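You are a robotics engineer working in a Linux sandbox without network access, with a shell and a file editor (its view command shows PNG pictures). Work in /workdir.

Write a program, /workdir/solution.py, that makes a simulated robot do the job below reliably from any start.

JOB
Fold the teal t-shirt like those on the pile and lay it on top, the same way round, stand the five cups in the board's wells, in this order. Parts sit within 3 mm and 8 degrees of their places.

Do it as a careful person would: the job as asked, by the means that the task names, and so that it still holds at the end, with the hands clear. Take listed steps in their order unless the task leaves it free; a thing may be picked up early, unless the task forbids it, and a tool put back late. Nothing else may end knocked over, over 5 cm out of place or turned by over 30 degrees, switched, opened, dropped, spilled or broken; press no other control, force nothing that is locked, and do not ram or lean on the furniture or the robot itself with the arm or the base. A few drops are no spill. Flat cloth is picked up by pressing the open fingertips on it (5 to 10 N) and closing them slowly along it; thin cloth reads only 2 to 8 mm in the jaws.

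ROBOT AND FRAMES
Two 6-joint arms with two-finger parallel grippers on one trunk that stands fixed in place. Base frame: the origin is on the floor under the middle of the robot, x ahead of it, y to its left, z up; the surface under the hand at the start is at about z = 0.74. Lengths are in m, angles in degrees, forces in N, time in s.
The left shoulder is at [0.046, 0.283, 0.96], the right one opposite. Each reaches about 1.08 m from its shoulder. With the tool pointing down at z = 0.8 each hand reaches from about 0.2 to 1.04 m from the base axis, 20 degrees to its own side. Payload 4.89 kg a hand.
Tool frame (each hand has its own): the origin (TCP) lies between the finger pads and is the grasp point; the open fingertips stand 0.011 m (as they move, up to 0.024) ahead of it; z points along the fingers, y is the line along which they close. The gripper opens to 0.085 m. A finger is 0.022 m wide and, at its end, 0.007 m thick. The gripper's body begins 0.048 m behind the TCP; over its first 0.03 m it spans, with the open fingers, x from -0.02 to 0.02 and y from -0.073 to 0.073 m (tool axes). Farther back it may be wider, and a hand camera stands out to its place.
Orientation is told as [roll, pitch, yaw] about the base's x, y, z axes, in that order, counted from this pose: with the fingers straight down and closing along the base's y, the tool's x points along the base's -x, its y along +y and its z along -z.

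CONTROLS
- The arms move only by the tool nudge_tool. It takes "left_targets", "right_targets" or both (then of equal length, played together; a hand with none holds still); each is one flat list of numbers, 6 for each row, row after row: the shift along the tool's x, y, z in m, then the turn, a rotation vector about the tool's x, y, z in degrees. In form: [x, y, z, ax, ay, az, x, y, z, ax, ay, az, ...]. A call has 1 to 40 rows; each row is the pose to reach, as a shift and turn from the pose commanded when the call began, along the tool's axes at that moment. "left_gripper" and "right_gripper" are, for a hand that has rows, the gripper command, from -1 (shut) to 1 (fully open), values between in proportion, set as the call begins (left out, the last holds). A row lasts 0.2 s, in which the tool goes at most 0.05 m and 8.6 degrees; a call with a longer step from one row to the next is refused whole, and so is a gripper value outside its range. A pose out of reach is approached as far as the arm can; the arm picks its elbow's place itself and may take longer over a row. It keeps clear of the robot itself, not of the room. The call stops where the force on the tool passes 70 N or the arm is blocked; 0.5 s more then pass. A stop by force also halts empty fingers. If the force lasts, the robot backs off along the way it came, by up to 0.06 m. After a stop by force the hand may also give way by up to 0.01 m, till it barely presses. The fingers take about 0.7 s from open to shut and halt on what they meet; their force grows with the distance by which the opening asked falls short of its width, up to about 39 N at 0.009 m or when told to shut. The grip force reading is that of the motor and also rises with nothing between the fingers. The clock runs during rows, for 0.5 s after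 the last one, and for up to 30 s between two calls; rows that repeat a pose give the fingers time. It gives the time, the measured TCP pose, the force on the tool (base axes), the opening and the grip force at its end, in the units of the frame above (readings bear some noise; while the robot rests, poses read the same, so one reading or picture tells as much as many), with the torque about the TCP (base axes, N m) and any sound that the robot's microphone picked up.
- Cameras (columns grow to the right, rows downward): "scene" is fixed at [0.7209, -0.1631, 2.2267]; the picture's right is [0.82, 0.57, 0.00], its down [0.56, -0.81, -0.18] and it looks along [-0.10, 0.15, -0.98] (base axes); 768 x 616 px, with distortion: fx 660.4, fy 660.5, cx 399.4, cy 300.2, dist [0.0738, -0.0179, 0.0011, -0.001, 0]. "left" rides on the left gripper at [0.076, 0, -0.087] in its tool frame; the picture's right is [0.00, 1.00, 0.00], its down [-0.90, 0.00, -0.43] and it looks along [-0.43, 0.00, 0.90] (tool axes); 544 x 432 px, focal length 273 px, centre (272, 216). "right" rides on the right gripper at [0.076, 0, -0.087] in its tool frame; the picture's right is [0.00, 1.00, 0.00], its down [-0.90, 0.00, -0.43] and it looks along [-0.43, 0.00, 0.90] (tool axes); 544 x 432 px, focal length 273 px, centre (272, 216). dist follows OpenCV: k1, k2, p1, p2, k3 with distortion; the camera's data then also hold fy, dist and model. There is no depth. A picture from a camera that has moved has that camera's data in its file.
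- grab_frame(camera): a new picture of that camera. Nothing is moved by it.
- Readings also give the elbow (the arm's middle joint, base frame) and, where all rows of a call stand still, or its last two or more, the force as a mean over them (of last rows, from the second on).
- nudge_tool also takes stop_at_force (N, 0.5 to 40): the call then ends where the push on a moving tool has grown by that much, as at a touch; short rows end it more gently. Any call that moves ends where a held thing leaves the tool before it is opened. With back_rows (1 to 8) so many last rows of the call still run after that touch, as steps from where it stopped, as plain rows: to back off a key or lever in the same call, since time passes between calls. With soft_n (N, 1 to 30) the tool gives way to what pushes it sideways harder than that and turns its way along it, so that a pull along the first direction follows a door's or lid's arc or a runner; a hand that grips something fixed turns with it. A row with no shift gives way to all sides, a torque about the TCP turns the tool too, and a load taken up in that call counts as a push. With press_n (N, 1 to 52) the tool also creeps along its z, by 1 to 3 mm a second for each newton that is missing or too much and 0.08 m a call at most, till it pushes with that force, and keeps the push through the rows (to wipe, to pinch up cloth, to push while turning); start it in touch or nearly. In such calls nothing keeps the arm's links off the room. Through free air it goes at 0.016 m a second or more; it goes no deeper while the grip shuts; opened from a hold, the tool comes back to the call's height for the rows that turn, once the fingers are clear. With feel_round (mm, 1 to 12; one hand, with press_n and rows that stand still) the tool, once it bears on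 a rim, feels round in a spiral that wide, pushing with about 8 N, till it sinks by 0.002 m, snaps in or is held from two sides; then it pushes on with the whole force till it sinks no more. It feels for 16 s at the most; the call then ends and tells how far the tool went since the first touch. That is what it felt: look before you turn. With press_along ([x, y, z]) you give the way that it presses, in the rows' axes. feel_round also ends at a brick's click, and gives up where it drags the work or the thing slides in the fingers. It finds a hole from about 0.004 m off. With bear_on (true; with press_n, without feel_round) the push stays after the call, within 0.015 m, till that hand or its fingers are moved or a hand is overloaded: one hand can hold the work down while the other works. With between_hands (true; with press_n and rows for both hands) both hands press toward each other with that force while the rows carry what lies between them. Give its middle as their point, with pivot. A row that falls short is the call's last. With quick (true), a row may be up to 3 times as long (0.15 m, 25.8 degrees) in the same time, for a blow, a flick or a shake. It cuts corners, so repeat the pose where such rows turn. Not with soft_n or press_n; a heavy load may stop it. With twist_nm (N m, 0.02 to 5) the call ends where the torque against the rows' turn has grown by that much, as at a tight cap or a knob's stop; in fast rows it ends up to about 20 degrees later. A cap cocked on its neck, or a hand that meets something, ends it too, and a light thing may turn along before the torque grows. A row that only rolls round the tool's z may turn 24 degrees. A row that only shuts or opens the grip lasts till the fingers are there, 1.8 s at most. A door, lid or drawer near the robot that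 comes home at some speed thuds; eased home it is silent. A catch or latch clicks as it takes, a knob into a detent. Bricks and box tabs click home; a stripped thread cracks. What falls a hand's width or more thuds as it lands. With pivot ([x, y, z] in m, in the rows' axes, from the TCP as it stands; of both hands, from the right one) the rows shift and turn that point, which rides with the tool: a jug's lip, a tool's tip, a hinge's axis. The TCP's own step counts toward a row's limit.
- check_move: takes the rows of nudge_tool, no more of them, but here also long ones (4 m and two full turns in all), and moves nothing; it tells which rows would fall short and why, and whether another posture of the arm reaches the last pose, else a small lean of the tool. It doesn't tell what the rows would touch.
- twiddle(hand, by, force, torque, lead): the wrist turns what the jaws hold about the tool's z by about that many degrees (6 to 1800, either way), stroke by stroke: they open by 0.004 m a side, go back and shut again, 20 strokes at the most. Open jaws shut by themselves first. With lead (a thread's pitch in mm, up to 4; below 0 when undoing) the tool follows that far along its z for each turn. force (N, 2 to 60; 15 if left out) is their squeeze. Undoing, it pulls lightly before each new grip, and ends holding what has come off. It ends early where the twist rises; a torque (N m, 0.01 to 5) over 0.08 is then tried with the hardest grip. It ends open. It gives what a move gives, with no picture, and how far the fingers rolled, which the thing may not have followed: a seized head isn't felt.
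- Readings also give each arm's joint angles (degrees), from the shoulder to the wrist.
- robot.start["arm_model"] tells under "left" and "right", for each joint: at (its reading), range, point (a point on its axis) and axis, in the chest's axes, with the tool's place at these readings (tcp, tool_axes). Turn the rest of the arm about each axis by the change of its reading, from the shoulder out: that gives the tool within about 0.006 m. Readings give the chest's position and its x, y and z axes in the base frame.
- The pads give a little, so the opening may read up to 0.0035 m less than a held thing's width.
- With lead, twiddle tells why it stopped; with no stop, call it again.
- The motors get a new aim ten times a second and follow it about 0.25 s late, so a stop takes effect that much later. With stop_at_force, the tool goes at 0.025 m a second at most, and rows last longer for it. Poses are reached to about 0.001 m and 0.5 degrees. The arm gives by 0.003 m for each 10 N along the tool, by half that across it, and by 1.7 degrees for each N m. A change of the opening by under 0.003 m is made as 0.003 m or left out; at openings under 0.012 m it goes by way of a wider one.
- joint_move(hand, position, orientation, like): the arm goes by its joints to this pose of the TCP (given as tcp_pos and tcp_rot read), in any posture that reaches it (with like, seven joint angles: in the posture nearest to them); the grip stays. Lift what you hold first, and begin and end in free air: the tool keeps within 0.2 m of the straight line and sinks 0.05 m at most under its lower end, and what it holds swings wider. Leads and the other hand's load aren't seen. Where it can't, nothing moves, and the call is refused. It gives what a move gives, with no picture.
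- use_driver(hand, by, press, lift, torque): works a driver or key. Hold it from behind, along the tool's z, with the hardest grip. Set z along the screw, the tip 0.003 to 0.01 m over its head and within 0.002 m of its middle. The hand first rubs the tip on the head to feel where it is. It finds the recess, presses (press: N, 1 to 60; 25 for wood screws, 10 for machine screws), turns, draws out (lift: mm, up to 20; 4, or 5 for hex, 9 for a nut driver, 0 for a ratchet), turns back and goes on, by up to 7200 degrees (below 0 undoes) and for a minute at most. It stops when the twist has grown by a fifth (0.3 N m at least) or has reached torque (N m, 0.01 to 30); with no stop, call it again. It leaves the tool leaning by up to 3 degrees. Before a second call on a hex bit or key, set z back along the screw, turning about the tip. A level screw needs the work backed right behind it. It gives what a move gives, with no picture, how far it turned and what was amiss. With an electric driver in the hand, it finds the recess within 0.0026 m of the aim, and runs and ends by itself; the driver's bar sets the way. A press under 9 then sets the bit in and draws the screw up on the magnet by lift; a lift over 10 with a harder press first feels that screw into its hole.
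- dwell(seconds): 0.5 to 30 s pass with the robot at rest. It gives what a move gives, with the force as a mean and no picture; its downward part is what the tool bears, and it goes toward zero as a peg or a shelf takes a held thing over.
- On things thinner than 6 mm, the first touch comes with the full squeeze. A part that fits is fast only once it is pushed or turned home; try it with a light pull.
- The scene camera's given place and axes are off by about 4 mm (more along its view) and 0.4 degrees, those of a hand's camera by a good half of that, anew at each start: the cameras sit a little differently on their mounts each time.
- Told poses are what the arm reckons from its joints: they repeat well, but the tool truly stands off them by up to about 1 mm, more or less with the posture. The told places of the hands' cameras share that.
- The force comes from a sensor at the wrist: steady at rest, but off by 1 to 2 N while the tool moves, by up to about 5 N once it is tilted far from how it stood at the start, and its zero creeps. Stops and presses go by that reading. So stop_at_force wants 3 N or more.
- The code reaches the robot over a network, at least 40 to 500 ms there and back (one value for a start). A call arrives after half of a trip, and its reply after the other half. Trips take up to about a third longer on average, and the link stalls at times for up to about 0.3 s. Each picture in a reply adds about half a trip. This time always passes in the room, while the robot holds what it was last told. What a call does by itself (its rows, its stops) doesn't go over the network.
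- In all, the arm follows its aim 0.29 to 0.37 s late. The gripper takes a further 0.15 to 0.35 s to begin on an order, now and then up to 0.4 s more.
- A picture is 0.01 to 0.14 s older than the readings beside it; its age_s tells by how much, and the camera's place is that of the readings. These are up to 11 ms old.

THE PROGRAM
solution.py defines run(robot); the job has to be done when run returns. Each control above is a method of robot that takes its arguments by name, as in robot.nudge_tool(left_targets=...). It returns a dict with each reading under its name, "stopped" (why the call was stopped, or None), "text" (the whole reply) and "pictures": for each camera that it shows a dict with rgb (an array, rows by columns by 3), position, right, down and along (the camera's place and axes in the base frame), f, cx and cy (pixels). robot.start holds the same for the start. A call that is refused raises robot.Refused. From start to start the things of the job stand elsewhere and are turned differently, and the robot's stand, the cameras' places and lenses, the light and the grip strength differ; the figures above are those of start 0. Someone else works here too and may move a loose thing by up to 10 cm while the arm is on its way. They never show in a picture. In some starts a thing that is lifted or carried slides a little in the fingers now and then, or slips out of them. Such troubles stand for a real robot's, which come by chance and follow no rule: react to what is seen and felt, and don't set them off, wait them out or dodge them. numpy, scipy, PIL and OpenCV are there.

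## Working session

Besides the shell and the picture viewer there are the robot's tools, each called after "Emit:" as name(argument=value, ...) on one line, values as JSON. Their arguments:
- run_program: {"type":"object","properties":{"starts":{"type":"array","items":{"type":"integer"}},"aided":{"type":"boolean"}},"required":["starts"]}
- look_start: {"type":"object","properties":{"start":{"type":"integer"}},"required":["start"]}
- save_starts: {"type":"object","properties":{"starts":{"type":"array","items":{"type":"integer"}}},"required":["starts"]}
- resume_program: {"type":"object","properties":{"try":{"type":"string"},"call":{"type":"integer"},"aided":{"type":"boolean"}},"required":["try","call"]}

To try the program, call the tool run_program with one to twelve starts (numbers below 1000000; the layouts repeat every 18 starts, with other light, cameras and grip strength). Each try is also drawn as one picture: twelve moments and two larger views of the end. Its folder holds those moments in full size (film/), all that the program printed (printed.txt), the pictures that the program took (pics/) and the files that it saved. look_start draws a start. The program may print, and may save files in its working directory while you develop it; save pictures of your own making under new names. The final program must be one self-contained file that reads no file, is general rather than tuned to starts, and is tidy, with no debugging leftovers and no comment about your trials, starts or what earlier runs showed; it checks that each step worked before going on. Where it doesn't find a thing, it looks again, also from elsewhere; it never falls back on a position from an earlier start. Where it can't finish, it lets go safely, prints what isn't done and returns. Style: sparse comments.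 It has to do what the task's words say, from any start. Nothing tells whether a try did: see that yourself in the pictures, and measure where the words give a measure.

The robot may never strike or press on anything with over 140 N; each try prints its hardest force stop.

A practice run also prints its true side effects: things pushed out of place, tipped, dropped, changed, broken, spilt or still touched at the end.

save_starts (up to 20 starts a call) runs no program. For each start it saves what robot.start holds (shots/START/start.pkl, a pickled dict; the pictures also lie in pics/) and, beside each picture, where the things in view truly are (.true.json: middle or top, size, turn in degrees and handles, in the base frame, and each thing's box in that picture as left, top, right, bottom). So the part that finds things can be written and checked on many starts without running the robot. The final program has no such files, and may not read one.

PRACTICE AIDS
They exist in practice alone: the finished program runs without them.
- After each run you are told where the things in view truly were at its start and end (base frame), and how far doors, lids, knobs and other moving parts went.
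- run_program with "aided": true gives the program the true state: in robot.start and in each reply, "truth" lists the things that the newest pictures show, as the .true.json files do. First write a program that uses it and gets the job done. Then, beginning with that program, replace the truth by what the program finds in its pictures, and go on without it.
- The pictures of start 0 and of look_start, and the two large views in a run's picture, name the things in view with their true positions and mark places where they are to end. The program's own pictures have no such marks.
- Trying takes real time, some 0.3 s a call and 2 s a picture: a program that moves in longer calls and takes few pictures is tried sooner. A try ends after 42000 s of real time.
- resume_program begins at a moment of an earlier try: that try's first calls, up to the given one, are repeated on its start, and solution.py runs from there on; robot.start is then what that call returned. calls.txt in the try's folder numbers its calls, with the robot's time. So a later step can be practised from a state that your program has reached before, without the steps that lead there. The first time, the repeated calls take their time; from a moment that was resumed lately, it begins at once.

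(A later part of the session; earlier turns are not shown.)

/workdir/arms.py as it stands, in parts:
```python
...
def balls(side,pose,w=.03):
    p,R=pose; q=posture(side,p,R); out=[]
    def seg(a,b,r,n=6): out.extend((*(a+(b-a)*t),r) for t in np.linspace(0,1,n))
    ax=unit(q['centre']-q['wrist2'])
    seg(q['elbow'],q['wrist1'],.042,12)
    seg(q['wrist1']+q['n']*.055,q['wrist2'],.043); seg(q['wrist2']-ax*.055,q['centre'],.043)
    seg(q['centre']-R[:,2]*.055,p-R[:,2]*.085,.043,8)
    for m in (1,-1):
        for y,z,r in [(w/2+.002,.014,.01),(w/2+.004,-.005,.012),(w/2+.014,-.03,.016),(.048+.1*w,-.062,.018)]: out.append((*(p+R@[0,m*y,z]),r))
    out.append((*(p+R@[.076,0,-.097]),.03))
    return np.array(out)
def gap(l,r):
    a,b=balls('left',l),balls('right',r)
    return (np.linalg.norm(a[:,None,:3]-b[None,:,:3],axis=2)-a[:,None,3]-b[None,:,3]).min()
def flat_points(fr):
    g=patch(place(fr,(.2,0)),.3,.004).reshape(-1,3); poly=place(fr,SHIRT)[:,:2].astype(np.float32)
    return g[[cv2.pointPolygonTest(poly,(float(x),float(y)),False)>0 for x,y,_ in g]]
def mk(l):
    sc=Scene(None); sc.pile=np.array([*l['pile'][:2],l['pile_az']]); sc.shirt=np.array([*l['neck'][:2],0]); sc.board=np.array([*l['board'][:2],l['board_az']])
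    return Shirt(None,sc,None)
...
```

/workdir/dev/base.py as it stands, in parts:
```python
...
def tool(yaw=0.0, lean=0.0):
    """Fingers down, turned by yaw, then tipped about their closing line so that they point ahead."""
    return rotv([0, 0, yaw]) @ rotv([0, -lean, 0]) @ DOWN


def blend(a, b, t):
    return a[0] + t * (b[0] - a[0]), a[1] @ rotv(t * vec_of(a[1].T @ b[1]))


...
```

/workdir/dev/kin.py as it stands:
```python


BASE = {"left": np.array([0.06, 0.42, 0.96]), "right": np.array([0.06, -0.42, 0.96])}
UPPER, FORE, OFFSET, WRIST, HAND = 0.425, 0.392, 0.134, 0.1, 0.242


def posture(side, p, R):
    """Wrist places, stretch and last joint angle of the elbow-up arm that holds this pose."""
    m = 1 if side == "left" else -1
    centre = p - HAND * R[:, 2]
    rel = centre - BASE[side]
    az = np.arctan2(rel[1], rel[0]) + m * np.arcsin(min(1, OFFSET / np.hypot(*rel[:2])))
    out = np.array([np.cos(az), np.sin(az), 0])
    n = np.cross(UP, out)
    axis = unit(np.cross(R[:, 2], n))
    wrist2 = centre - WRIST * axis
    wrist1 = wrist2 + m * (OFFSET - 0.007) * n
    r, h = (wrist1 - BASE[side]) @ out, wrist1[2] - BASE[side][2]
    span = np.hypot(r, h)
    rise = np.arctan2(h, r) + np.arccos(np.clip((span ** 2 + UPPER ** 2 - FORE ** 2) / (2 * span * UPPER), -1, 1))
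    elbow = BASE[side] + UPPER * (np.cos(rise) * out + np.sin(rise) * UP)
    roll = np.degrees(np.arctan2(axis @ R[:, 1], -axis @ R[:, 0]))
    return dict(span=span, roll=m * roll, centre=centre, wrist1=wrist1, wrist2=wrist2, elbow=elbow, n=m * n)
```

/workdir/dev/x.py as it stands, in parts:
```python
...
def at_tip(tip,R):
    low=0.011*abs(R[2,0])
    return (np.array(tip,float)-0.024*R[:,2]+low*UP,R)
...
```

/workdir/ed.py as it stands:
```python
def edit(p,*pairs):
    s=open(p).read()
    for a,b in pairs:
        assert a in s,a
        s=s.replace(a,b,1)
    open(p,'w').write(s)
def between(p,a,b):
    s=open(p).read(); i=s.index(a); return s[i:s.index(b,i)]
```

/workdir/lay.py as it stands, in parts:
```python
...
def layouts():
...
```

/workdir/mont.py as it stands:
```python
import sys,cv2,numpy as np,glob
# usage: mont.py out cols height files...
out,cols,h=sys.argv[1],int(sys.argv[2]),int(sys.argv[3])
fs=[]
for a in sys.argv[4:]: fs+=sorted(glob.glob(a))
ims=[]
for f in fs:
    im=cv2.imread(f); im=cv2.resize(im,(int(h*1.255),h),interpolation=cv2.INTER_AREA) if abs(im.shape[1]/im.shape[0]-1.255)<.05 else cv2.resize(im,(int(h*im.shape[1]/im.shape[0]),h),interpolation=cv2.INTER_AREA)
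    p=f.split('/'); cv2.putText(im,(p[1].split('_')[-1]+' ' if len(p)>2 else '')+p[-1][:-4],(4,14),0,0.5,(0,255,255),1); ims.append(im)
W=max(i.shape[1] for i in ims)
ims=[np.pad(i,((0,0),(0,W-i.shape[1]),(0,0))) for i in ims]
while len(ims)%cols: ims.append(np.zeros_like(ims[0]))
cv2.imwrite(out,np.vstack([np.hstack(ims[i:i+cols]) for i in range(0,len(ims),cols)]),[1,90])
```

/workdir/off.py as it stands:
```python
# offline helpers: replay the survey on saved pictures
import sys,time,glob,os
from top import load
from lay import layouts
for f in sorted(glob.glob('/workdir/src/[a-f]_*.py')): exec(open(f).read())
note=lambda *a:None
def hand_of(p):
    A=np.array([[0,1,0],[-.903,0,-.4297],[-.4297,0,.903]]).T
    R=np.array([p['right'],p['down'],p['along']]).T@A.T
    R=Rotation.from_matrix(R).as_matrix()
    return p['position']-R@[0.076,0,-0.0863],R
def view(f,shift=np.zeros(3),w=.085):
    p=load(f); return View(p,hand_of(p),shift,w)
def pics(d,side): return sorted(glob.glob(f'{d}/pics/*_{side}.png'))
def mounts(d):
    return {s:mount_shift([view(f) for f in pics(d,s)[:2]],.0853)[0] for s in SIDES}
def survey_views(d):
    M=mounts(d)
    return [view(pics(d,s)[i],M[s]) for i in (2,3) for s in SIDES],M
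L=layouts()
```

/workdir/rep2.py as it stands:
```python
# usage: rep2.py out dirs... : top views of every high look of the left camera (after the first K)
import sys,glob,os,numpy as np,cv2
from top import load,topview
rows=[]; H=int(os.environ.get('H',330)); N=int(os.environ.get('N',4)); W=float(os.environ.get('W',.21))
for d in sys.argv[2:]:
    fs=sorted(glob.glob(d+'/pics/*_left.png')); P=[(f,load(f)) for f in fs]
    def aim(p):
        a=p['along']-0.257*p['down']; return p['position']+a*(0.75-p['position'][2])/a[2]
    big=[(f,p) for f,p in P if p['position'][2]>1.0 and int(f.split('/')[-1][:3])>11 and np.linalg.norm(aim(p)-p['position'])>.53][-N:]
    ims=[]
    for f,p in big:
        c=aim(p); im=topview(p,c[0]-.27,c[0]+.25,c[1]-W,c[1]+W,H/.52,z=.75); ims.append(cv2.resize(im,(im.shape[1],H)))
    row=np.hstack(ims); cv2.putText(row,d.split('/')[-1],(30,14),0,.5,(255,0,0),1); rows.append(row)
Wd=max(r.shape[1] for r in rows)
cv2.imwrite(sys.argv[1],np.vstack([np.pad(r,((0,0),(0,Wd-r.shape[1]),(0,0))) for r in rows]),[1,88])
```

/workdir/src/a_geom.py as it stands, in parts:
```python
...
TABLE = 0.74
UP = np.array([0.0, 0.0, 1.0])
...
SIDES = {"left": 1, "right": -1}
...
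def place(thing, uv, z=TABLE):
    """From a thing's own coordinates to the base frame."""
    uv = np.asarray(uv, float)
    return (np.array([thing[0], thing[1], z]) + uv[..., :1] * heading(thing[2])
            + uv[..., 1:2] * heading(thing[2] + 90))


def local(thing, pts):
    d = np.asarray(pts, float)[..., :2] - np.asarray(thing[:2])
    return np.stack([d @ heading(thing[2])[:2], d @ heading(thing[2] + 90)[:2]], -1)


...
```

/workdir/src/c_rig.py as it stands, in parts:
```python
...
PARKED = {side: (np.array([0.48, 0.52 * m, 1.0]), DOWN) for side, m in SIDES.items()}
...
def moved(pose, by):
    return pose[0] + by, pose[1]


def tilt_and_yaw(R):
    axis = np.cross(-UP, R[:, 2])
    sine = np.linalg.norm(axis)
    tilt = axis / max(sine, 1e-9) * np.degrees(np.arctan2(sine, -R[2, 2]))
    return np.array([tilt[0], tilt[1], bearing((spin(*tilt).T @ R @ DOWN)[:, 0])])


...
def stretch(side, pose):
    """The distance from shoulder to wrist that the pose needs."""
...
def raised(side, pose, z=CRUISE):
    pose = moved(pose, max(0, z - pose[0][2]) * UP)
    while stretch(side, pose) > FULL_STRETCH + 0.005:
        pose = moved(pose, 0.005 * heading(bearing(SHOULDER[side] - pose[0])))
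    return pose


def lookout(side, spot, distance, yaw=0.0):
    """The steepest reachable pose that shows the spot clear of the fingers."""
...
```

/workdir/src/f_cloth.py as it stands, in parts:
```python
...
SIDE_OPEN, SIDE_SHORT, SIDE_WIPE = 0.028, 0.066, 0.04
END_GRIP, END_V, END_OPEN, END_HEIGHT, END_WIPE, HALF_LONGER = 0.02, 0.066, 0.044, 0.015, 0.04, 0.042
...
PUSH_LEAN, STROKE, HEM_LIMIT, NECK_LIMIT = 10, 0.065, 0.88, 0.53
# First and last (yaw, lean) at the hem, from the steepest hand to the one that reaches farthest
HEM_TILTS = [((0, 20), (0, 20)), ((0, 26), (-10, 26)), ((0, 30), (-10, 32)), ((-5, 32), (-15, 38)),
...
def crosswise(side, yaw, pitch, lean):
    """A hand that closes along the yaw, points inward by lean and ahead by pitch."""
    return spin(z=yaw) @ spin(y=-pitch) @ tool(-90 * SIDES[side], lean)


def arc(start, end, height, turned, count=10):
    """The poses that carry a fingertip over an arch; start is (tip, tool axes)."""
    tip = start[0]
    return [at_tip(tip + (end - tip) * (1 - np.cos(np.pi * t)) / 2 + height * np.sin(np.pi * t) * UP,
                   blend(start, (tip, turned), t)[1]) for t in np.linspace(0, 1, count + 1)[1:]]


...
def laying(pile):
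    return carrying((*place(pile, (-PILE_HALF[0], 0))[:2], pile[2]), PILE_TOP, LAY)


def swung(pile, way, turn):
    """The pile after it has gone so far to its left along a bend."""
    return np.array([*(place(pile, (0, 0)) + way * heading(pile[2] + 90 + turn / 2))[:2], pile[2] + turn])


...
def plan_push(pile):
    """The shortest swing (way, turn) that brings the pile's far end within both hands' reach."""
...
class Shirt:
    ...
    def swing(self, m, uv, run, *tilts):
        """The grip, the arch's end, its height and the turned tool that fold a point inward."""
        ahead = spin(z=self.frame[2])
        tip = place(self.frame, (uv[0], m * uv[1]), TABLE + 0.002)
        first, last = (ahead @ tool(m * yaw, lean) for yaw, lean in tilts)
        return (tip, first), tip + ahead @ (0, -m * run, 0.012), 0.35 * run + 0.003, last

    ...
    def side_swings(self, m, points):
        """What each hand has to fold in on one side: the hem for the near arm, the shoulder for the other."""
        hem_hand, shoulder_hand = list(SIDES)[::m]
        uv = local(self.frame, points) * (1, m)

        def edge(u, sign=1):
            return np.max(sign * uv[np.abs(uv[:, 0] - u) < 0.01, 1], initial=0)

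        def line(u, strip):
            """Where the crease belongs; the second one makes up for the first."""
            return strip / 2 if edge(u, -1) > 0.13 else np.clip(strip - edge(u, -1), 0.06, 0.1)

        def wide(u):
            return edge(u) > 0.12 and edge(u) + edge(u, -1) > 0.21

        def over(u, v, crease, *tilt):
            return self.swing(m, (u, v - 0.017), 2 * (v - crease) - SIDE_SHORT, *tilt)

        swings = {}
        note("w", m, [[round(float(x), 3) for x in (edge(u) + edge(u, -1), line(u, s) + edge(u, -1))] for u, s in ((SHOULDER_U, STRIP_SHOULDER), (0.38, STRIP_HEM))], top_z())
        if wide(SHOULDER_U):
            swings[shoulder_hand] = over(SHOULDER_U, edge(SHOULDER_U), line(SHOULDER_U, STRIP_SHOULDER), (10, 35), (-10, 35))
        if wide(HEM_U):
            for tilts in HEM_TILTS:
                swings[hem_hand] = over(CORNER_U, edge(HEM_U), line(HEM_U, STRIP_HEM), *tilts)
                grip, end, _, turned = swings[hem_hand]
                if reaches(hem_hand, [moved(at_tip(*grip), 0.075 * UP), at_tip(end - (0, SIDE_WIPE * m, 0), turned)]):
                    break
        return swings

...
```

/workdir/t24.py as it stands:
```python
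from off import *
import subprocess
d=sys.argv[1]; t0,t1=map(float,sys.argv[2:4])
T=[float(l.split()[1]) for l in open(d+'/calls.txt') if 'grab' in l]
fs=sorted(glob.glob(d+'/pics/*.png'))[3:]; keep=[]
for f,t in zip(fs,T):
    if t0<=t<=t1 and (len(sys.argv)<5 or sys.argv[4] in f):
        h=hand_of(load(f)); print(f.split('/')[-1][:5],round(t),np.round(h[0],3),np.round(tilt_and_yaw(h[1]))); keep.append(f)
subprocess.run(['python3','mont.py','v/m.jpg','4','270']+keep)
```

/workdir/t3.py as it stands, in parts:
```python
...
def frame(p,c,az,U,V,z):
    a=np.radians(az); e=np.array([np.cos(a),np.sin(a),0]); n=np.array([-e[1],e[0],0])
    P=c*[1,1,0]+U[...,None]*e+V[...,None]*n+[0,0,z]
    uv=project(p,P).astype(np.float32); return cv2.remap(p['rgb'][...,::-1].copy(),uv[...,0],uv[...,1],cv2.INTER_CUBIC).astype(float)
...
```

Emit:
run_program(starts=[313,331,335,320,318,324,319], aided=true)

```text
start 313: the program ran to its end; ended at 162 s after 103 calls; force stops 0; side effects: none; picture: runs/040_start313/film.png
truly, at the start (base frame, m): teal t-shirt middle [0.834, 0.1, 0.742], its own corners (two of the hem, then the upper outer ends) [[1.066, 0.266, 0.742], [1.065, -0.067, 0.742], [0.719, -0.153, 0.743], [0.719, 0.352, 0.743]], the middle of its top edge [0.631, 0.1, 0.742], 100% lying open; prize board middle [0.853, 0.529, 0.75], turned 69.0 degrees; prize cup middle [0.701, -0.217, 0.771], turned -168.0 degrees; prize cup middle [0.623, -0.328, 0.771], turned -61.0 degrees; prize cup middle [0.726, -0.307, 0.771], turned -147.0 degrees; prize cup middle [0.68, -0.151, 0.771], turned 133.0 degrees; prize cup middle [0.646, -0.216, 0.771], turned -173.0 degrees; folded teal t-shirt middle [0.928, -0.238, 0.771], turned -89.0 degrees
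truly, at the end (base frame, m): teal t-shirt middle [0.793, 0.111, 0.753], its own corners (two of the hem, then the upper outer ends) [[0.847, 0.14, 0.749], [0.853, 0.078, 0.752], [0.81, 0.079, 0.766], [0.839, 0.153, 0.769]], the middle of its top edge [0.915, 0.091, 0.742], 28% lying open; prize board middle [0.853, 0.529, 0.75], turned 69.0 degrees; prize cup middle [0.701, -0.217, 0.771], turned -168.0 degrees; prize cup middle [0.623, -0.328, 0.771], turned -61.0 degrees; prize cup middle [0.726, -0.307, 0.771], turned -147.0 degrees; prize cup middle [0.685, -0.375, 0.771], turned 135.0 degrees; prize cup middle [0.646, -0.216, 0.771], turned -173.0 degrees
[22s 37w] high carry

start 331: the program ran to its end; ended at 150 s after 98 calls; force stops 0; side effects: none; picture: runs/040_start331/film.png
truly, at the start (base frame, m): teal t-shirt middle [0.834, 0.1, 0.742], its own corners (two of the hem, then the upper outer ends) [[1.066, 0.266, 0.742], [1.065, -0.067, 0.742], [0.719, -0.153, 0.743], [0.719, 0.352, 0.743]], the middle of its top edge [0.631, 0.1, 0.742], 100% lying open; prize board middle [0.853, 0.529, 0.75], turned 69.0 degrees; prize cup middle [0.701, -0.217, 0.771], turned -168.0 degrees; prize cup middle [0.623, -0.328, 0.771], turned -61.0 degrees; prize cup middle [0.726, -0.307, 0.771], turned -147.0 degrees; prize cup middle [0.68, -0.151, 0.771], turned 133.0 degrees; prize cup middle [0.646, -0.216, 0.771], turned -173.0 degrees; folded teal t-shirt middle [0.928, -0.238, 0.771], turned -89.0 degrees; folded teal t-shirt middle [0.923, -0.244, 0.75], turned -91.0 degrees
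truly, at the end (base frame, m): teal t-shirt middle [0.782, 0.099, 0.745], its own corners (two of the hem, then the upper outer ends) [[1.002, 0.21, 0.75], [1.018, -0.056, 0.744], [0.676, 0.011, 0.754], [0.661, 0.165, 0.752]], the middle of its top edge [0.58, 0.095, 0.742], 84% lying open; prize board middle [0.853, 0.529, 0.75], turned 69.0 degrees; prize cup middle [0.701, -0.217, 0.771], turned -168.0 degrees; prize cup middle [0.623, -0.328, 0.771], turned -61.0 degrees; prize cup middle [0.726, -0.307, 0.771], turned -147.0 degrees; prize cup middle [0.684, -0.374, 0.771], turned 134.0 degrees; prize cup middle [0.646, -0.216, 0.771], turned -173.0 degrees; folded teal t-shirt middle [0.928, -0.238, 0.771], turned -89.0 degrees; folded teal t-shirt middle [0.923, -0.244, 0.75], turned -91.0 degrees
[22s 35w] high carry
[81s 508w] LOST [0.0003] None
[142s 1074w] TROUBLE the shirt's sides are not folded in
0.772

start 335: the program ran to its end; ended at 176 s after 101 calls; force stops 0; side effects: none; picture: runs/040_start335/film.png
truly, at the start (base frame, m): teal t-shirt middle [0.784, 0.15, 0.742], its own corners (two of the hem, then the upper outer ends) [[1.016, 0.316, 0.742], [1.015, -0.017, 0.742], [0.669, -0.103, 0.743], [0.669, 0.402, 0.743]], the middle of its top edge [0.581, 0.15, 0.742], 100% lying open; prize board middle [0.865, 0.461, 0.75], turned -93.0 degrees; prize cup middle [0.612, -0.347, 0.771], turned 14.0 degrees; prize cup middle [0.659, -0.251, 0.771], turned 86.0 degrees; prize cup middle [0.623, -0.085, 0.771], turned -12.0 degrees; prize cup middle [0.671, -0.383, 0.771], turned -135.0 degrees; prize cup middle [0.568, -0.124, 0.771], turned -5.0 degrees; folded teal t-shirt middle [0.823, -0.224, 0.771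], turned -90.0 degrees; folded teal t-shirt middle [0.818, -0.23, 0.75], turned -93.0 degrees
truly, at the end (base frame, m): teal t-shirt middle [0.802, 0.158, 0.753], its own corners (two of the hem, then the upper outer ends) [[0.859, 0.196, 0.748], [0.859, 0.12, 0.749], [0.844, 0.116, 0.769], [0.822, 0.21, 0.768]], the middle of its top edge [0.93, 0.161, 0.742], 29% lying open; prize board middle [0.865, 0.461, 0.75], turned -93.0 degrees; prize cup middle [0.612, -0.347, 0.771], turned 14.0 degrees; prize cup middle [0.659, -0.251, 0.771], turned 86.0 degrees; prize cup middle [0.641, -0.164, 0.771], turned -13.0 degrees; prize cup middle [0.671, -0.383, 0.771], turned -135.0 degrees; prize cup middle [0.568, -0.124, 0.771], turned -5.0 degrees

start 320: the program ran to its end; ended at 171 s after 89 calls; force stops 0; side effects: none; picture: runs/040_start320/film.png
truly, at the start (base frame, m): teal t-shirt middle [0.834, -0.05, 0.742], its own corners (two of the hem, then the upper outer ends) [[1.066, 0.116, 0.742], [1.065, -0.217, 0.742], [0.719, -0.303, 0.743], [0.719, 0.202, 0.743]], the middle of its top edge [0.631, -0.05, 0.742], 100% lying open; prize board middle [0.825, 0.417, 0.75], turned -136.0 degrees; prize cup middle [0.609, -0.536, 0.771], turned -117.0 degrees; prize cup middle [0.635, -0.357, 0.771], turned -172.0 degrees; prize cup middle [0.751, -0.486, 0.771], turned -144.0 degrees; prize cup middle [0.669, -0.548, 0.771], turned -170.0 degrees; prize cup middle [0.712, -0.405, 0.771], turned -97.0 degrees
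truly, at the end (base frame, m): teal t-shirt middle [0.795, 0.027, 0.753], its own corners (two of the hem, then the upper outer ends) [[0.855, 0.044, 0.748], [0.847, -0.004, 0.749], [0.852, -0.02, 0.761], [0.845, 0.083, 0.764]], the middle of its top edge [0.92, 0.045, 0.742], 28% lying open; prize board middle [0.825, 0.417, 0.75], turned -136.0 degrees; prize cup middle [0.609, -0.536, 0.771], turned -117.0 degrees; prize cup middle [0.635, -0.357, 0.771], turned -172.0 degrees; prize cup middle [0.751, -0.486, 0.771], turned -144.0 degrees; prize cup middle [0.669, -0.548, 0.771], turned -170.0 degrees; prize cup middle [0.712, -0.405, 0.771], turned -97.0 degrees

start 318: the program ran to its end; ended at 134 s after 88 calls; force stops 0; side effects: none; picture: runs/040_start318/film.png
truly, at the start (base frame, m): teal t-shirt middle [0.834, 0.05, 0.742], its own corners (two of the hem, then the upper outer ends) [[1.066, 0.216, 0.742], [1.065, -0.117, 0.742], [0.719, -0.203, 0.743], [0.719, 0.302, 0.743]], the middle of its top edge [0.631, 0.05, 0.742], 100% lying open; prize board middle [0.77, 0.452, 0.75], turned 106.0 degrees; prize cup middle [0.622, -0.333, 0.771], turned -151.0 degrees; prize cup middle [0.635, -0.404, 0.771], turned -166.0 degrees; prize cup middle [0.701, -0.475, 0.771], turned 112.0 degrees; prize cup middle [0.678, -0.303, 0.771], turned 93.0 degrees; prize cup middle [0.641, -0.218, 0.771], turned 16.0 degrees; folded teal t-shirt middle [0.887, -0.34, 0.771], turned -98.0 degrees; folded teal t-shirt middle [0.881, -0.345, 0.75], turned -100.0 degrees
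truly, at the end (base frame, m): teal t-shirt middle [0.794, 0.058, 0.753], its own corners (two of the hem, then the upper outer ends) [[0.857, 0.121, 0.749], [0.853, 0.031, 0.75], [0.827, 0.007, 0.769], [0.818, 0.086, 0.767]], the middle of its top edge [0.918, 0.051, 0.742], 30% lying open; prize board middle [0.77, 0.452, 0.75], turned 106.0 degrees; prize cup middle [0.622, -0.333, 0.771], turned -151.0 degrees; prize cup middle [0.635, -0.404, 0.771], turned -166.0 degrees; prize cup middle [0.701, -0.475, 0.771], turned 112.0 degrees; prize cup middle [0.678, -0.303, 0.771], turned 93.0 degrees; prize cup middle [0.641, -0.218, 0.771], turned 16.0 degrees

start 324: the program ran to its end; ended at 134 s after 89 calls; force stops 0; side effects: none; picture: runs/040_start324/film.png
truly, at the start (base frame, m): teal t-shirt middle [0.734, 0.05, 0.742], its own corners (two of the hem, then the upper outer ends) [[0.965, 0.217, 0.742], [0.965, -0.116, 0.742], [0.619, -0.202, 0.743], [0.619, 0.302, 0.743]], the middle of its top edge [0.531, 0.05, 0.742], 100% lying open; prize board middle [0.689, 0.434, 0.75], turned -73.0 degrees; prize cup middle [0.635, -0.308, 0.771], turned -105.0 degrees; prize cup middle [0.553, -0.217, 0.771], turned 48.0 degrees; prize cup middle [0.674, -0.387, 0.771], turned 13.0 degrees; prize cup middle [0.52, -0.391, 0.771], turned -89.0 degrees; prize cup middle [0.645, -0.485, 0.771], turned -74.0 degrees
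truly, at the end (base frame, m): teal t-shirt middle [0.793, 0.058, 0.753], its own corners (two of the hem, then the upper outer ends) [[0.857, 0.081, 0.75], [0.854, 0.02, 0.748], [0.856, 0.026, 0.76], [0.838, 0.114, 0.758]], the middle of its top edge [0.912, 0.05, 0.754], 28% lying open; prize board middle [0.689, 0.434, 0.75], turned -73.0 degrees; prize cup middle [0.635, -0.308, 0.771], turned -105.0 degrees; prize cup middle [0.553, -0.217, 0.771], turned 48.0 degrees; prize cup middle [0.674, -0.387, 0.771], turned 13.0 degrees; prize cup middle [0.52, -0.391, 0.771], turned -89.0 degrees; prize cup middle [0.645, -0.485, 0.771], turned -74.0 degrees
[43s 359w] MISSED [0.0008] [7.3]

start 319: the program ran to its end; ended at 144 s after 78 calls; force stops 0; side effects: none; picture: runs/040_start319/film.png
truly, at the start (base frame, m): teal t-shirt middle [0.734, 0.1, 0.742], its own corners (two of the hem, then the upper outer ends) [[0.966, 0.266, 0.742], [0.965, -0.067, 0.742], [0.619, -0.153, 0.743], [0.619, 0.352, 0.743]], the middle of its top edge [0.531, 0.1, 0.742], 100% lying open; prize board middle [0.792, 0.492, 0.75], turned -137.0 degrees; prize cup middle [0.549, -0.14, 0.771], turned 135.0 degrees; prize cup middle [0.624, -0.285, 0.771], turned -11.0 degrees; prize cup middle [0.563, -0.453, 0.771], turned 107.0 degrees; prize cup middle [0.513, -0.382, 0.771], turned -13.0 degrees; prize cup middle [0.531, -0.299, 0.771], turned -127.0 degrees; folded teal t-shirt middle [0.806, -0.279, 0.771], turned -64.0 degrees; folded teal t-shirt middle [0.803, -0.287, 0.75], turned -67.0 degrees
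truly, at the end (base frame, m): teal t-shirt middle [0.794, 0.089, 0.753], its own corners (two of the hem, then the upper outer ends) [[0.862, 0.131, 0.749], [0.854, 0.06, 0.749], [0.836, 0.055, 0.765], [0.819, 0.136, 0.757]], the middle of its top edge [0.914, 0.097, 0.742], 29% lying open; prize board middle [0.792, 0.492, 0.75], turned -137.0 degrees; prize cup middle [0.549, -0.14, 0.771], turned 135.0 degrees; prize cup middle [0.624, -0.285, 0.771], turned -11.0 degrees; prize cup middle [0.563, -0.453, 0.771], turned 107.0 degrees; prize cup middle [0.513, -0.382, 0.771], turned -13.0 degrees; prize cup middle [0.531, -0.299, 0.771], turned -127.0 degrees
```

```bash
cd /workdir && cat runs/040_start331/notes.txt | cut -c1-110; python3 t24.py runs/040_start331 60 143
```

```text
f [ 0.632  0.1   -0.046] 0.748
high carry
f [ 0.584  0.099 -0.115] 0.748
f [ 0.584  0.114 -1.132] 0.76
LOST [0.0003] None
f [0.583 0.101 0.582] 0.76
f [0.581 0.091 1.709] 0.767
w 1 [[0.307, 0.234], [0.325, 0.254]] 0.767
f [0.581 0.098 2.102] 0.772
w 1 [[0.297, 0.232], [0.291, 0.254]] 0.772
f [0.58  0.097 2.014] 0.772
w 1 [[0.297, 0.23], [0.291, 0.252]] 0.772
f [0.58  0.096 2.023] 0.772
w 1 [[0.295, 0.229], [0.289, 0.25]] 0.772
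TROUBLE the shirt's sides are not folded in
058_l 67 [0.706 0.1   1.22 ] [ 0. -4. -0.]
062_r 71 [ 0.677 -0.12   0.841] [ 0. -0. -1.]
073_l 88 [0.706 0.11  1.218] [-0. -4. -1.]
077_r 91 [ 0.691 -0.12   0.842] [ 0. -0.  1.]
088_l 108 [0.708 0.102 1.218] [ 0. -4.  1.]
092_r 114 [0.643 0.214 0.868] [  7. -34.  11.]
093_l 114 [0.98  0.24  0.894] [  1. -20.   2.]
105_l 131 [0.703 0.096 1.22 ] [-0. -4.  2.]
108_l 137 [0.702 0.098 1.219] [ 0. -4.  2.]
112_l 142 [0.701 0.097 1.22 ] [ 0. -4.  2.]
```

View /workdir/v/m.jpg

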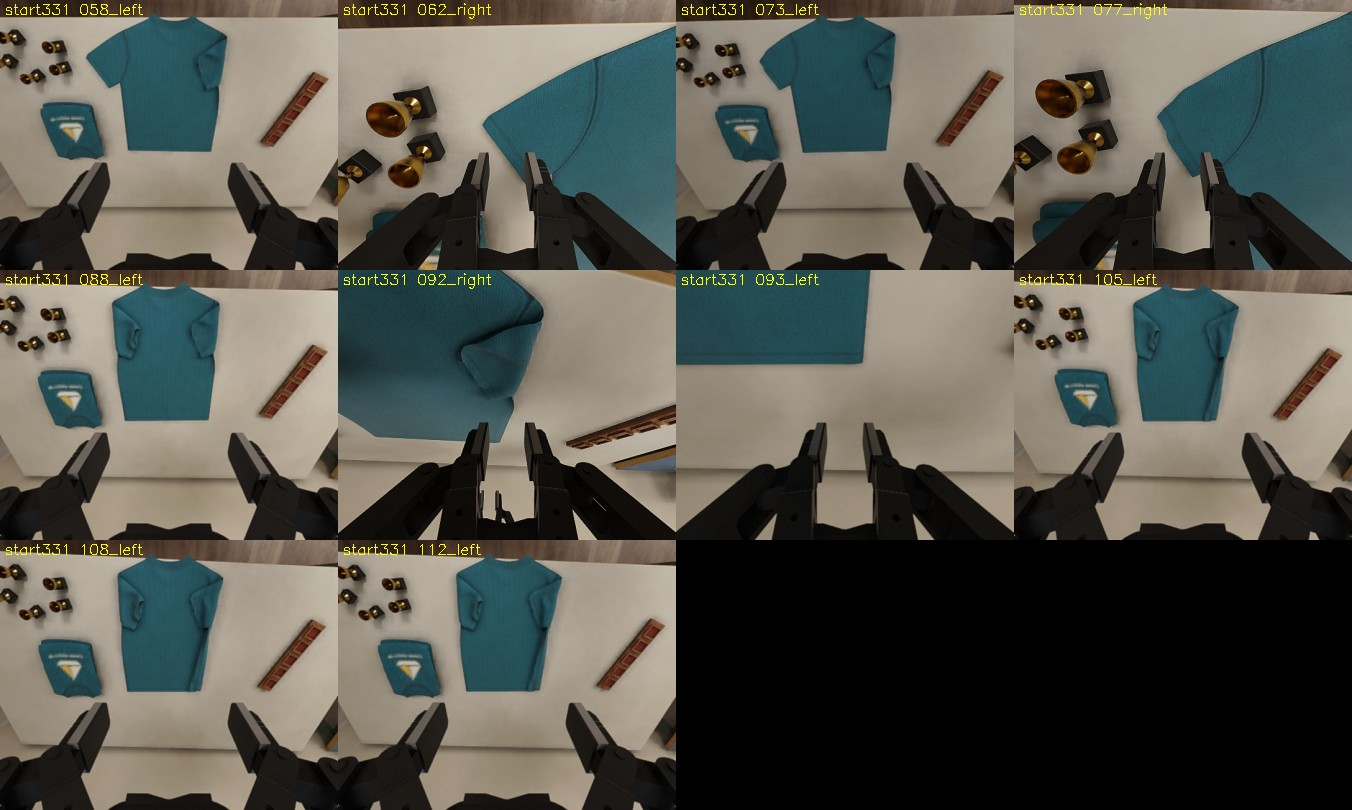

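```bash
cd /workdir && python3 - <<'EOF'
from ed import edit
edit("arms.py",("    seg(q['elbow'],q['wrist1'],.042,12)\n","""    seg(q['elbow'],q['wrist1'],.042,12)
    seg(BASE[side]-q['n']*.138,q['elbow']-q['n']*.138,.05,14); seg(q['elbow']-q['n']*.16,q['elbow'],.058)
"""))
EOF
for d in runs/040_* runs/039_start{313,331,300}; do echo $d; python3 t24.py $d 50 160 | awk '{gsub(/[\[\]]/," ")} $5<1.0 && $7<-15 {print "   ",$0}' | head -4; done
cat > t30.py <<'EOF'
from arms import *
print('331 blocked',gap((np.array([.98,.24,.894]),tool(2,20)),(np.array([.643,.214,.868]),tool(11,35))))
print('331 wanted',gap((np.array([.985,.26,.843]),tool(2,20)),(np.array([.645,.23,.843]),tool(11,35))))
EOF
python3 t30.py; python3 t28.py 0.008 | tail -18
```

```text
runs/040_start313
    078_r 93  0.655 0.248 0.866     6. -35.  10. 
    079_l 93  0.99  0.243 0.884    -0. -26.  -0. 
    096_l 117   0.652 -0.044  0.843    -6. -34. -10. 
    097_r 117   0.991 -0.039  0.843     7. -36.  11. 
runs/040_start318
    059_r 66  0.654 0.203 0.866     7. -34.  11. 
    060_l 66  0.991 0.195 0.881     0. -26.   0. 
    077_l 90   0.657 -0.089  0.844    -5. -35.  -9. 
    078_r 90   0.995 -0.086  0.842     8. -36.  13. 
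runs/040_start319
    048_r 66  0.594 0.25  0.843     6. -34.  11. 
    049_l 67  0.937 0.247 0.844     0. -20.   1. 
    066_l 94   0.599 -0.027  0.844    -5. -35.  -8. 
    067_r 95   0.939 -0.032  0.842     4. -32.   7. 
runs/040_start320
    062_r 90  0.652 0.096 0.843     6. -35.  10. 
    063_l 91  0.99  0.096 0.845    -3. -32.  -5. 
    081_l 118   0.657 -0.104  0.843    -5. -35.  -9. 
    082_r 119   0.998 -0.103  0.844     4. -32.   7. 
runs/040_start324
    060_r 74  0.595 0.197 0.842     6. -34.  11. 
    061_l 74  0.938 0.196 0.843    -0. -20.   0. 
    078_l 93   0.601 -0.082  0.844    -5. -35.  -8. 
    079_r 93   0.944 -0.076  0.843     1. -26.   2. 
runs/040_start331
    092_r 114  0.643 0.214 0.868     7. -34.  11. 
    093_l 114  0.98  0.24  0.894     1. -20.   2. 
runs/040_start335
    077_r 100  0.607 0.299 0.844     6. -35.  10. 
    078_l 100  0.949 0.296 0.843     0. -20.  -0. 
    095_l 128  0.607 0.031 0.843    -6. -34. -10. 
    096_r 128  0.944 0.021 0.843     8. -36.  13. 
runs/039_start313
    078_r 95  0.653 0.236 0.869     6. -34.  10. 
    079_l 96  0.975 0.24  0.897    -1. -19.  -1. 
    096_l 122   0.654 -0.042  0.844    -6. -34. -10. 
    097_r 122   0.963 -0.035  0.843     6. -36.  10. 
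runs/039_start331
    091_r 112  0.645 0.236 0.844     7. -34.  11. 
    092_l 112  0.975 0.244 0.845     0. -20.   1. 
    107_l 135   0.648 -0.037  0.843    -6. -35.  -9. 
    108_r 135   0.971 -0.036  0.843     4. -32.   6. 
runs/039_start300
    089_r 117  0.647 0.19  0.866     6. -34.  10. 
    090_l 118  0.975 0.195 0.877    -0. -20.   0. 
    106_l 139   0.65  -0.081  0.843    -5. -35.  -9. 
    107_r 139   0.972 -0.079  0.843     4. -32.   6. 
331 blocked -0.0012913465666027288
331 wanted -0.007104585784025834
0 [0.53 0.05] 0.02 [(20, 0.766, [-0.003, 0.016, 0.048, 0.013, -0.009]), (26, 0.797, [0.047, 0.052, 0.065, 0.05, 0.083])]
1 [0.48 0.  ] 0.0 [(20, 0.743, [0.034, 0.054, 0.086, 0.051, 0.024]), (20, 0.745, [0.036, 0.055, 0.086, 0.054, 0.038])]
2 [0.63 0.  ] 0.035 [(32, 0.791, [0.016, 0.018, 0.028, 0.016, 0.044]), (37, 0.79, [0.04, 0.039, 0.044, 0.036, 0.062])]
3 [0.53 0.05] 0.0 [(20, 0.766, [-0.003, 0.016, 0.048, 0.013, -0.009]), (26, 0.787, [0.04, 0.046, 0.062, 0.045, 0.069])]
4 [0.48 0.15] 0.0 [(20, 0.683, [0.011, 0.026, 0.052, 0.033, 0.009]), (26, 0.798, [0.091, 0.094, 0.099, 0.092, 0.117])]
5 [0.48 0.05] 0.0 [(20, 0.72, [0.026, 0.05, 0.073, 0.051, 0.013]), (20, 0.77, [0.049, 0.063, 0.088, 0.06, 0.057])]
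6 [0.58 0.  ] 0.015 [(20, 0.79, [0.008, 0.021, 0.047, 0.014, 0.016]), (20, 0.799, [0.016, 0.026, 0.048, 0.023, 0.042])]
7 [0.63 0.1 ] 0.0 [(20, 0.797, [-0.038, -0.026, 0.002, -0.029, -0.018]), (41, 0.799, [0.062, 0.062, 0.062, 0.063, 0.082])]
8 [0.58 0.  ] 0.0 [(20, 0.79, [0.008, 0.021, 0.047, 0.014, 0.016]), (20, 0.792, [0.011, 0.023, 0.047, 0.02, 0.032])]
9 [0.63 0.  ] 0.035 [(32, 0.791, [0.016, 0.018, 0.028, 0.016, 0.044]), (37, 0.79, [0.04, 0.039, 0.044, 0.036, 0.062])]
10 [0.63 0.  ] 0.025 [(32, 0.791, [0.016, 0.018, 0.028, 0.016, 0.044]), (37, 0.786, [0.036, 0.035, 0.042, 0.033, 0.061])]
11 [0.58 0.15] 0.0 [(20, 0.734, [-0.01, 0.016, 0.045, 0.021, -0.026]), (40, 0.792, [0.072, 0.072, 0.072, 0.067, 0.072])]
12 [0.63 0.05] 0.0 [(26, 0.79, [-0.008, -0.001, 0.017, -0.002, 0.012]), (37, 0.797, [0.047, 0.045, 0.048, 0.041, 0.063])]
13 [0.53 0.1 ] 0.0 [(20, 0.748, [-0.009, 0.015, 0.051, 0.016, -0.022]), (32, 0.795, [0.064, 0.066, 0.073, 0.063, 0.086])]
14 [ 0.63 -0.05] 0.105 [(37, 0.795, [0.043, 0.041, 0.046, 0.038, 0.058]), (37, 0.799, [0.049, 0.047, 0.049, 0.043, 0.064])]
15 [0.58 0.  ] 0.0 [(20, 0.79, [0.008, 0.021, 0.047, 0.014, 0.016]), (20, 0.792, [0.011, 0.023, 0.047, 0.02, 0.032])]
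16 [0.53 0.  ] 0.015 [(20, 0.788, [0.01, 0.023, 0.049, 0.016, 0.015]), (20, 0.796, [0.017, 0.027, 0.05, 0.024, 0.041])]
17 [ 0.48 -0.02] 0.0 [(20, 0.75, [0.042, 0.06, 0.09, 0.056, 0.034]), (20, 0.728, [0.034, 0.055, 0.084, 0.056, 0.033])]
```

```bash
cd /workdir && cat > t31.py <<'EOF'
from arms import *
import arms,sys
arms.note=lambda *a:None; arms.top_z=lambda:0
sh=mk(layouts()[7])
def over(m,u,v,crease,*tilt): return sh.swing(m,(u,v-.017),2*(v-crease)-SIDE_SHORT,*tilt)
def path(m,s,sw):
    P=[raised(s,at_tip(*sw[0])),moved(at_tip(*sw[0]),.075*UP),at_tip(*sw[0])]+arc(*sw); P+=[moved(P[-1],(0,-m*.04,0))]; return P+[raised(s,P[-1])]
if __name__=='__main__':
  for fr in ((.585,.11),(.585,.05),(.585,0),(.53,.15),(.53,.06)):
    sh.frame=np.array([*fr,0.]); print(fr)
    for ht in (((0,20),(0,20)),((0,28),(-5,28)),((0,34),(-8,34)),((0,38),(-10,40)),((-8,38),(-15,40))):
        row=[]
        for st in (((10,35),(-10,35)),((10,42),(-10,42)),((18,35),(0,35)),((18,42),(0,42))):
            A=path(1,'left',over(1,.418,.162,.086,*ht)); B=path(1,'right',over(1,.08,.16,.078,*st))
            g=[gap(a,b) for a,b in zip(A,B)]
            row.append(' '.join('%3d'%(1000*x) for x in (g[0],g[1],min(g[2:-1]),g[-1])))
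        print('  ',str(ht).ljust(22),'%.3f'%stretch('left',A[1]),' | '.join(row))
EOF
python3 t31.py
```

```text
(0.585, 0.11)
   ((0, 20), (0, 20))     0.767 -39 -27 -30 -21 | -43 -17 -30 -52 | -21 -12 -14  -1 | -21  -1  -6 -20
   ((0, 28), (-5, 28))    0.737 -15  -3  -4 -12 | -16   5   3 -31 |   0   8   8   6 |   0  19  17  -5
   ((0, 34), (-8, 34))    0.718  -5   4   4  -1 |  -5  13  13 -16 |   8  16  16  16 |  10  26  26   7
   ((0, 38), (-10, 40))   0.706  -1   6   6   5 |  -2  15  15  -7 |  11  18  18  23 |  13  28  29  15
   ((-8, 38), (-15, 40))  0.703   0   9   9   7 |   2  20  19  -4 |  16  23  23  26 |  19  34  34  19
(0.585, 0.05)
   ((0, 20), (0, 20))     0.781 -20 -17 -27  13 | -28 -13 -34 -12 |   2   4  -3  36 |   0  10  -5  19
   ((0, 28), (-5, 28))    0.751  -3   2   0  13 |  -7   8   0 -12 |  17  22  19  36 |  17  29  24  20
   ((0, 34), (-8, 34))    0.732   5  11   9  19 |   2  16  11  -1 |  25  29  27  42 |  25  36  34  29
   ((0, 38), (-10, 40))   0.721   9  13  12  24 |   6  19  15   6 |  28  31  30  47 |  28  38  37  36
   ((-8, 38), (-15, 40))  0.717  14  19  17  27 |  13  26  21  10 |  34  38  36  51 |  36  47  44  41
(0.585, 0)
   ((0, 20), (0, 20))     0.795   5   0  -7  45 |  -5  -2 -15  22 |  29  24  17  70 |  24  26  17  54
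   ((0, 28), (-5, 28))    0.766  13  15   8  45 |   7  16   0  20 |  37  37  33  70 |  35  42  30  52
   ((0, 34), (-8, 34))    0.747  21  22  19  45 |  15  24  15  21 |  43  44  40  69 |  42  49  43  54
   ((0, 38), (-10, 40))   0.736  24  24  22  42 |  18  27  21  26 |  37  37  37  52 |  45  49  48  58
   ((-8, 38), (-15, 40))  0.731  30  32  28  47 |  27  36  27  31 |  46  46  46  58 |  54  58  55  64
(0.53, 0.15)
   ((0, 20), (0, 20))     0.706  -6  18  23 -24 |   0  20  27 -14 |   0  23  28 -10 |  16  35  40   0
   ((0, 28), (-5, 28))    0.675   9  29  34  -1 |  14  31  36   6 |  15  35  40  10 |  29  45  49  19
   ((0, 34), (-8, 34))    0.655  14  32  36   7 |  18  33  38  14 |  20  38  43  19 |  33  47  51  27
   ((0, 38), (-10, 40))   0.644  15  31  30   9 |  19  32  36  17 |  21  30  29  22 |  34  41  41  31
   ((-8, 38), (-15, 40))  0.641  16  32  34  11 |  21  34  38  19 |  24  35  35  25 |  38  47  47  34
(0.53, 0.06)
   ((0, 20), (0, 20))     0.725  -3  17  14 -11 |  10  37  30 -16 |  14  31  31  15 |  29  51  49  15
   ((0, 28), (-5, 28))    0.695  13  30  30   9 |  25  48  46   6 |  29  44  45  33 |  42  62  62  34
   ((0, 34), (-8, 34))    0.676  19  33  34  19 |  30  51  51  17 |  34  47  47  42 |  47  59  59  44
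   ((0, 38), (-10, 40))   0.665  20  33  33  24 |  31  45  45  22 |  34  34  34  46 |  45  45  45  48
   ((-8, 38), (-15, 40))  0.660  25  39  39  28 |  37  52  51  27 |  42  42  42  51 |  53  53  53  54
```

```bash
cd /workdir && for d in runs/040_*; do echo -n "${d: -3} "; grep -E "^(strip|LOST|MISSED)" $d/notes.txt | cut -c1-90 | tr '\n' ';'; echo; done; H=300 N=4 W=.19 python3 rep2.py v/a.jpg runs/040_start{313,335,320}; H=300 N=4 W=.19 python3 rep2.py v/b.jpg runs/040_start{318,324,319}; python3 -c "
import cv2,numpy as np
a,b=cv2.imread('v/a.jpg'),cv2.imread('v/b.jpg'); w=a.shape[1]*3//4
cv2.imwrite('v/m.jpg',np.hstack([a[:,:w],b[:,:w]]),[1,90])"
```

```text
313 strip [ 0.58   0.119 -3.475] 0.44 0.184 0.767;strip [ 0.694  0.112 -2.085] 0.231 0.188 0.777;
318 strip [ 0.582  0.055 -0.337] 0.435 0.185 0.773;strip [ 0.696  0.062 -2.03 ] 0.229 0.201 0.78;
319 strip [0.525 0.095 0.274] 0.435 0.185 0.768;strip [ 0.694  0.093 -0.092] 0.222 0.198 0.775;
320 strip [0.582 0.026 1.967] 0.434 0.177 0.77;strip [0.696 0.018 5.209] 0.232 0.18 0.779;
324 MISSED [0.0008] [7.3];strip [0.525 0.058 0.439] 0.436 0.178 0.764;strip [0.69  0.053 2.156] 0.228 0.186 0.773;
331 LOST [0.0003] None;
335 strip [0.536 0.152 0.915] 0.428 0.178 0.769;strip [0.699 0.158 0.659] 0.231 0.178 0.777;
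```

View /workdir/v/m.jpg

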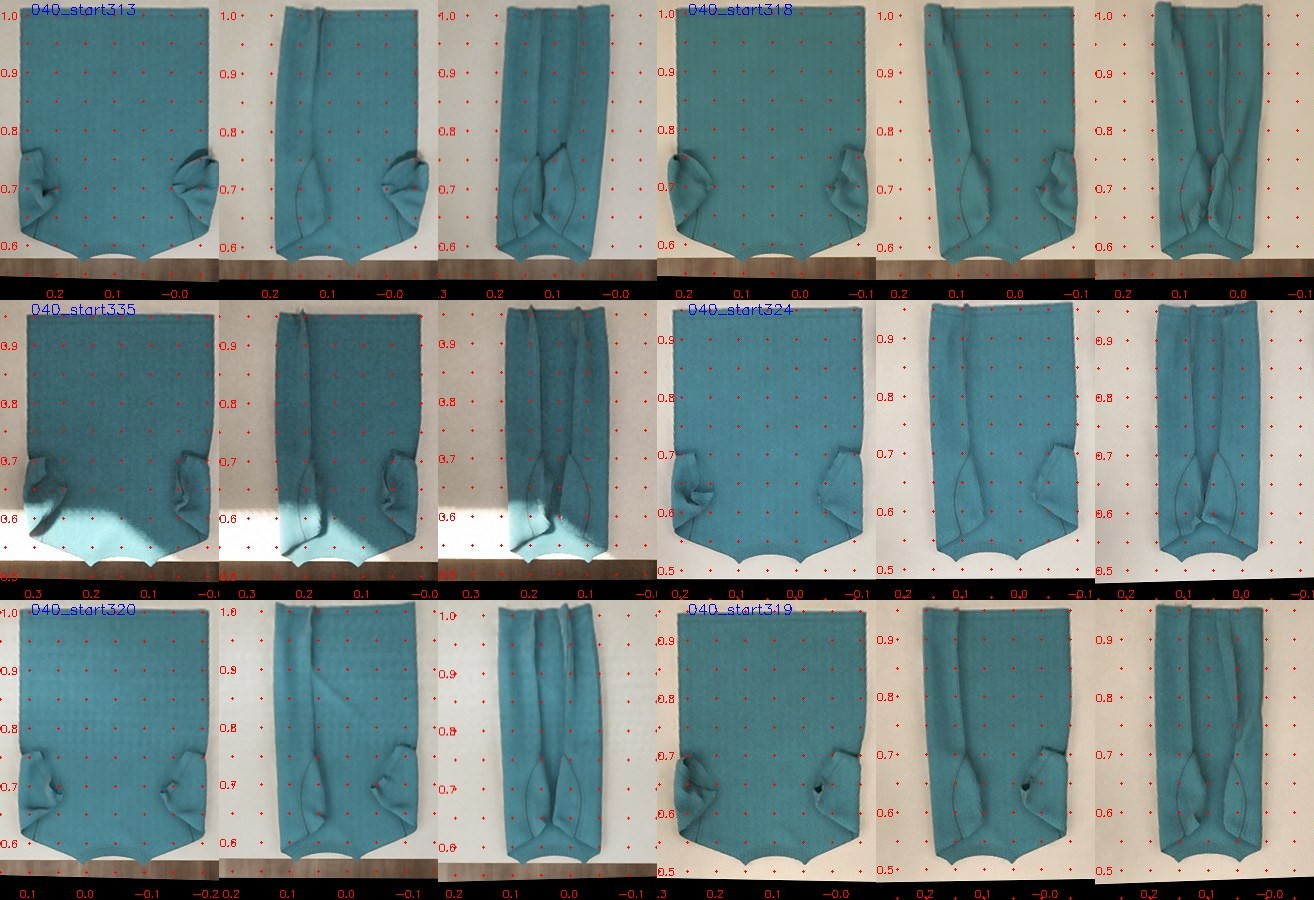

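```bash
cd /workdir && python3 - <<'EOF'
from ed import edit, between
edit("src/f_cloth.py",
(between("src/f_cloth.py","# First and last (yaw, lean) at the hem","LIFT = "),
'''# First and last (yaw, lean) that keep the arms apart; at the hem, each reaches farther than the one before.
SHOULDER_TILTS = (19, 39), (0, 39)
HEM_TILTS = [((-3, 33), (-10, 33)), ((-5, 34), (-15, 38)), ((-8, 35), (-20, 43)), ((-12, 37), (-28, 47))]
'''),
("(10, 35), (-10, 35))","*SHOULDER_TILTS)"))
EOF
cat > t28.py <<'EOF'
from arms import *
import arms,sys
arms.note=lambda *a:None; arms.top_z=lambda:0
mm=lambda xs:' '.join('%3d'%(1000*x) for x in xs)
for k,l in layouts().items():
    sh=mk(l); row=[]
    way=np.clip(sh.frame[0]-NECK_LIMIT,0,.05); sh.frame=sh.frame-(way*(way>.02)*.95,-float(sys.argv[1]),0)
    tow=sh.tow()
    for m in (1,-1):
        pts=flat_points(sh.frame); uv=local(sh.frame,pts); pts=pts[(np.abs(uv[:,1])<.162)&((m>0)|(uv[:,1]<.085))]
        sw=sh.side_swings(m,pts); t=np.array((0,tow*(m>0),0))
        P={s:[raised(s,at_tip(*sw[s][0])),moved(at_tip(*sw[s][0]),.075*UP),at_tip(*sw[s][0])]+[moved(p,t) for p in arc(*sw[s])] for s in sw}
        for s in P: P[s]+=[moved(P[s][-1],(0,-m*.04,0))]; P[s]+=[raised(s,P[s][-1])]
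        g=[gap(a,b) for a,b in zip(P['left'],P['right'])]
        hem=list(SIDES)[m<0]
        look=lookout('left',place(sh.frame,(.19,0)),.58,0)
        tr=[min(gap(blend(look,P['left'][i],x),blend(PARKED['right'],P['right'][i],x)) for x in np.linspace(0,1,12)) for i in (0,-1)]
        row.append('%d %.3f: %s  travel %s'%(-tilt_and_yaw(sw[hem][3])[1],max(stretch(hem,p) for p in P[hem][1:-1]),mm([g[0],g[1],min(g[2:-1]),g[-1]]),mm(tr)))
        sh.frame=sh.frame+(0,.008+tow*(m>0),0)
    G={s:(place(sh.frame,(.02,END_V*m),TABLE+.004),crosswise(s,0,0,20)) for s,m in SIDES.items()}
    A={s:arc(G[s],G[s][0]+(.33,0,0),.13,G[s][1]) for s in G}
    lay=laying(swung(sh.scene.pile,*plan_push(sh.scene.pile)))
    print('%2d'%k,' | '.join(row),'| half',mm([min(gap(a,b) for a,b in zip(A['left'],A['right']))]),'lay',mm([min(gap(a,b) for a,b in zip(lay['left'],lay['right']))]))
EOF
python3 t28.py 0 | tail -18; python3 t28.py 0.02 | tail -18 | awk '$1==7||$1==11||$1==12'
```

```text
 0 32 0.711:  46  60  58  39  travel  46  39 | 32 0.776:  70  71  70  94  travel  61  80 | half 118 lay  87
 1 32 0.695:  64  64  64  78  travel  64  78 | 32 0.697:  65  65  65  90  travel  48  72 | half 118 lay  87
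 2 32 0.774:  46  50  35  40  travel  46  40 | 36 0.790:  64  65  64  78  travel  54  67 | half 118 lay  87
 3 32 0.719:  46  60  60  44  travel  46  44 | 32 0.766:  68  69  68  92  travel  59  78 | half 118 lay  87
 4 32 0.636:  35  46  49  47  travel  35  47 | 32 0.779:  81  81  80 104  travel  76  97 | half 118 lay  88
 5 32 0.673:  60  60  60  64  travel  60  64 | 32 0.722:  70  70  70  94  travel  60  79 | half 118 lay  87
 6 32 0.736:  59  64  62  56  travel  59  56 | 32 0.751:  65  66  65  82  travel  50  71 | half 118 lay  87
 7 32 0.751:  13  25  23  13  travel  13  13 | 41 0.799:  72  72  72  97  travel  63  97 | half 118 lay  87
 8 32 0.743:  59  64  64  61  travel  59  61 | 32 0.745:  62  64  64  76  travel  46  69 | half 118 lay  87
 9 32 0.774:  46  50  35  40  travel  46  40 | 36 0.790:  64  65  64  78  travel  54  67 | half 118 lay  87
10 32 0.778:  46  50  37  45  travel  46  45 | 36 0.786:  63  64  61  77  travel  51  66 | half 118 lay  88
11 32 0.687:  27  47  50  20  travel  27  20 | 40 0.792:  78  78  77  88  travel  74  88 | half 118 lay  88
12 32 0.768:  28  36  32  33  travel  28  33 | 36 0.797:  66  66  65  79  travel  56  70 | half 118 lay  87
13 32 0.700:  35  54  56  31  travel  35  31 | 32 0.792:  73  74  73  97  travel  66  85 | half 118 lay  87
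14 36 0.761:  65  65  37  40  travel  65  40 | 36 0.799:  66  66  65  79  travel  57  71 | half 118 lay  87
15 32 0.743:  59  64  64  61  travel  59  61 | 32 0.745:  62  64  64  76  travel  46  69 | half 118 lay  87
16 32 0.734:  60  64  62  56  travel  60  56 | 32 0.749:  65  66  65  83  travel  50  71 | half 118 lay  87
17 32 0.703:  67  67  67  87  travel  67  87 | 32 0.681:  63  63  63  85  travel  42  68 | half 118 lay  87
 7 32 0.744:   8  22  21   6  travel   8   6 | 41 0.809:  74  74  74  99  travel  66  99 | half 118 lay  87
11 32 0.681:  25  42  45  18  travel  25  18 | 41 0.792:  81  81  81 106  travel  77 106 | half 118 lay  88
12 32 0.761:  21  31  28  24  travel  21  24 | 40 0.794:  68  68  67  78  travel  57  77 | half 118 lay  87
```

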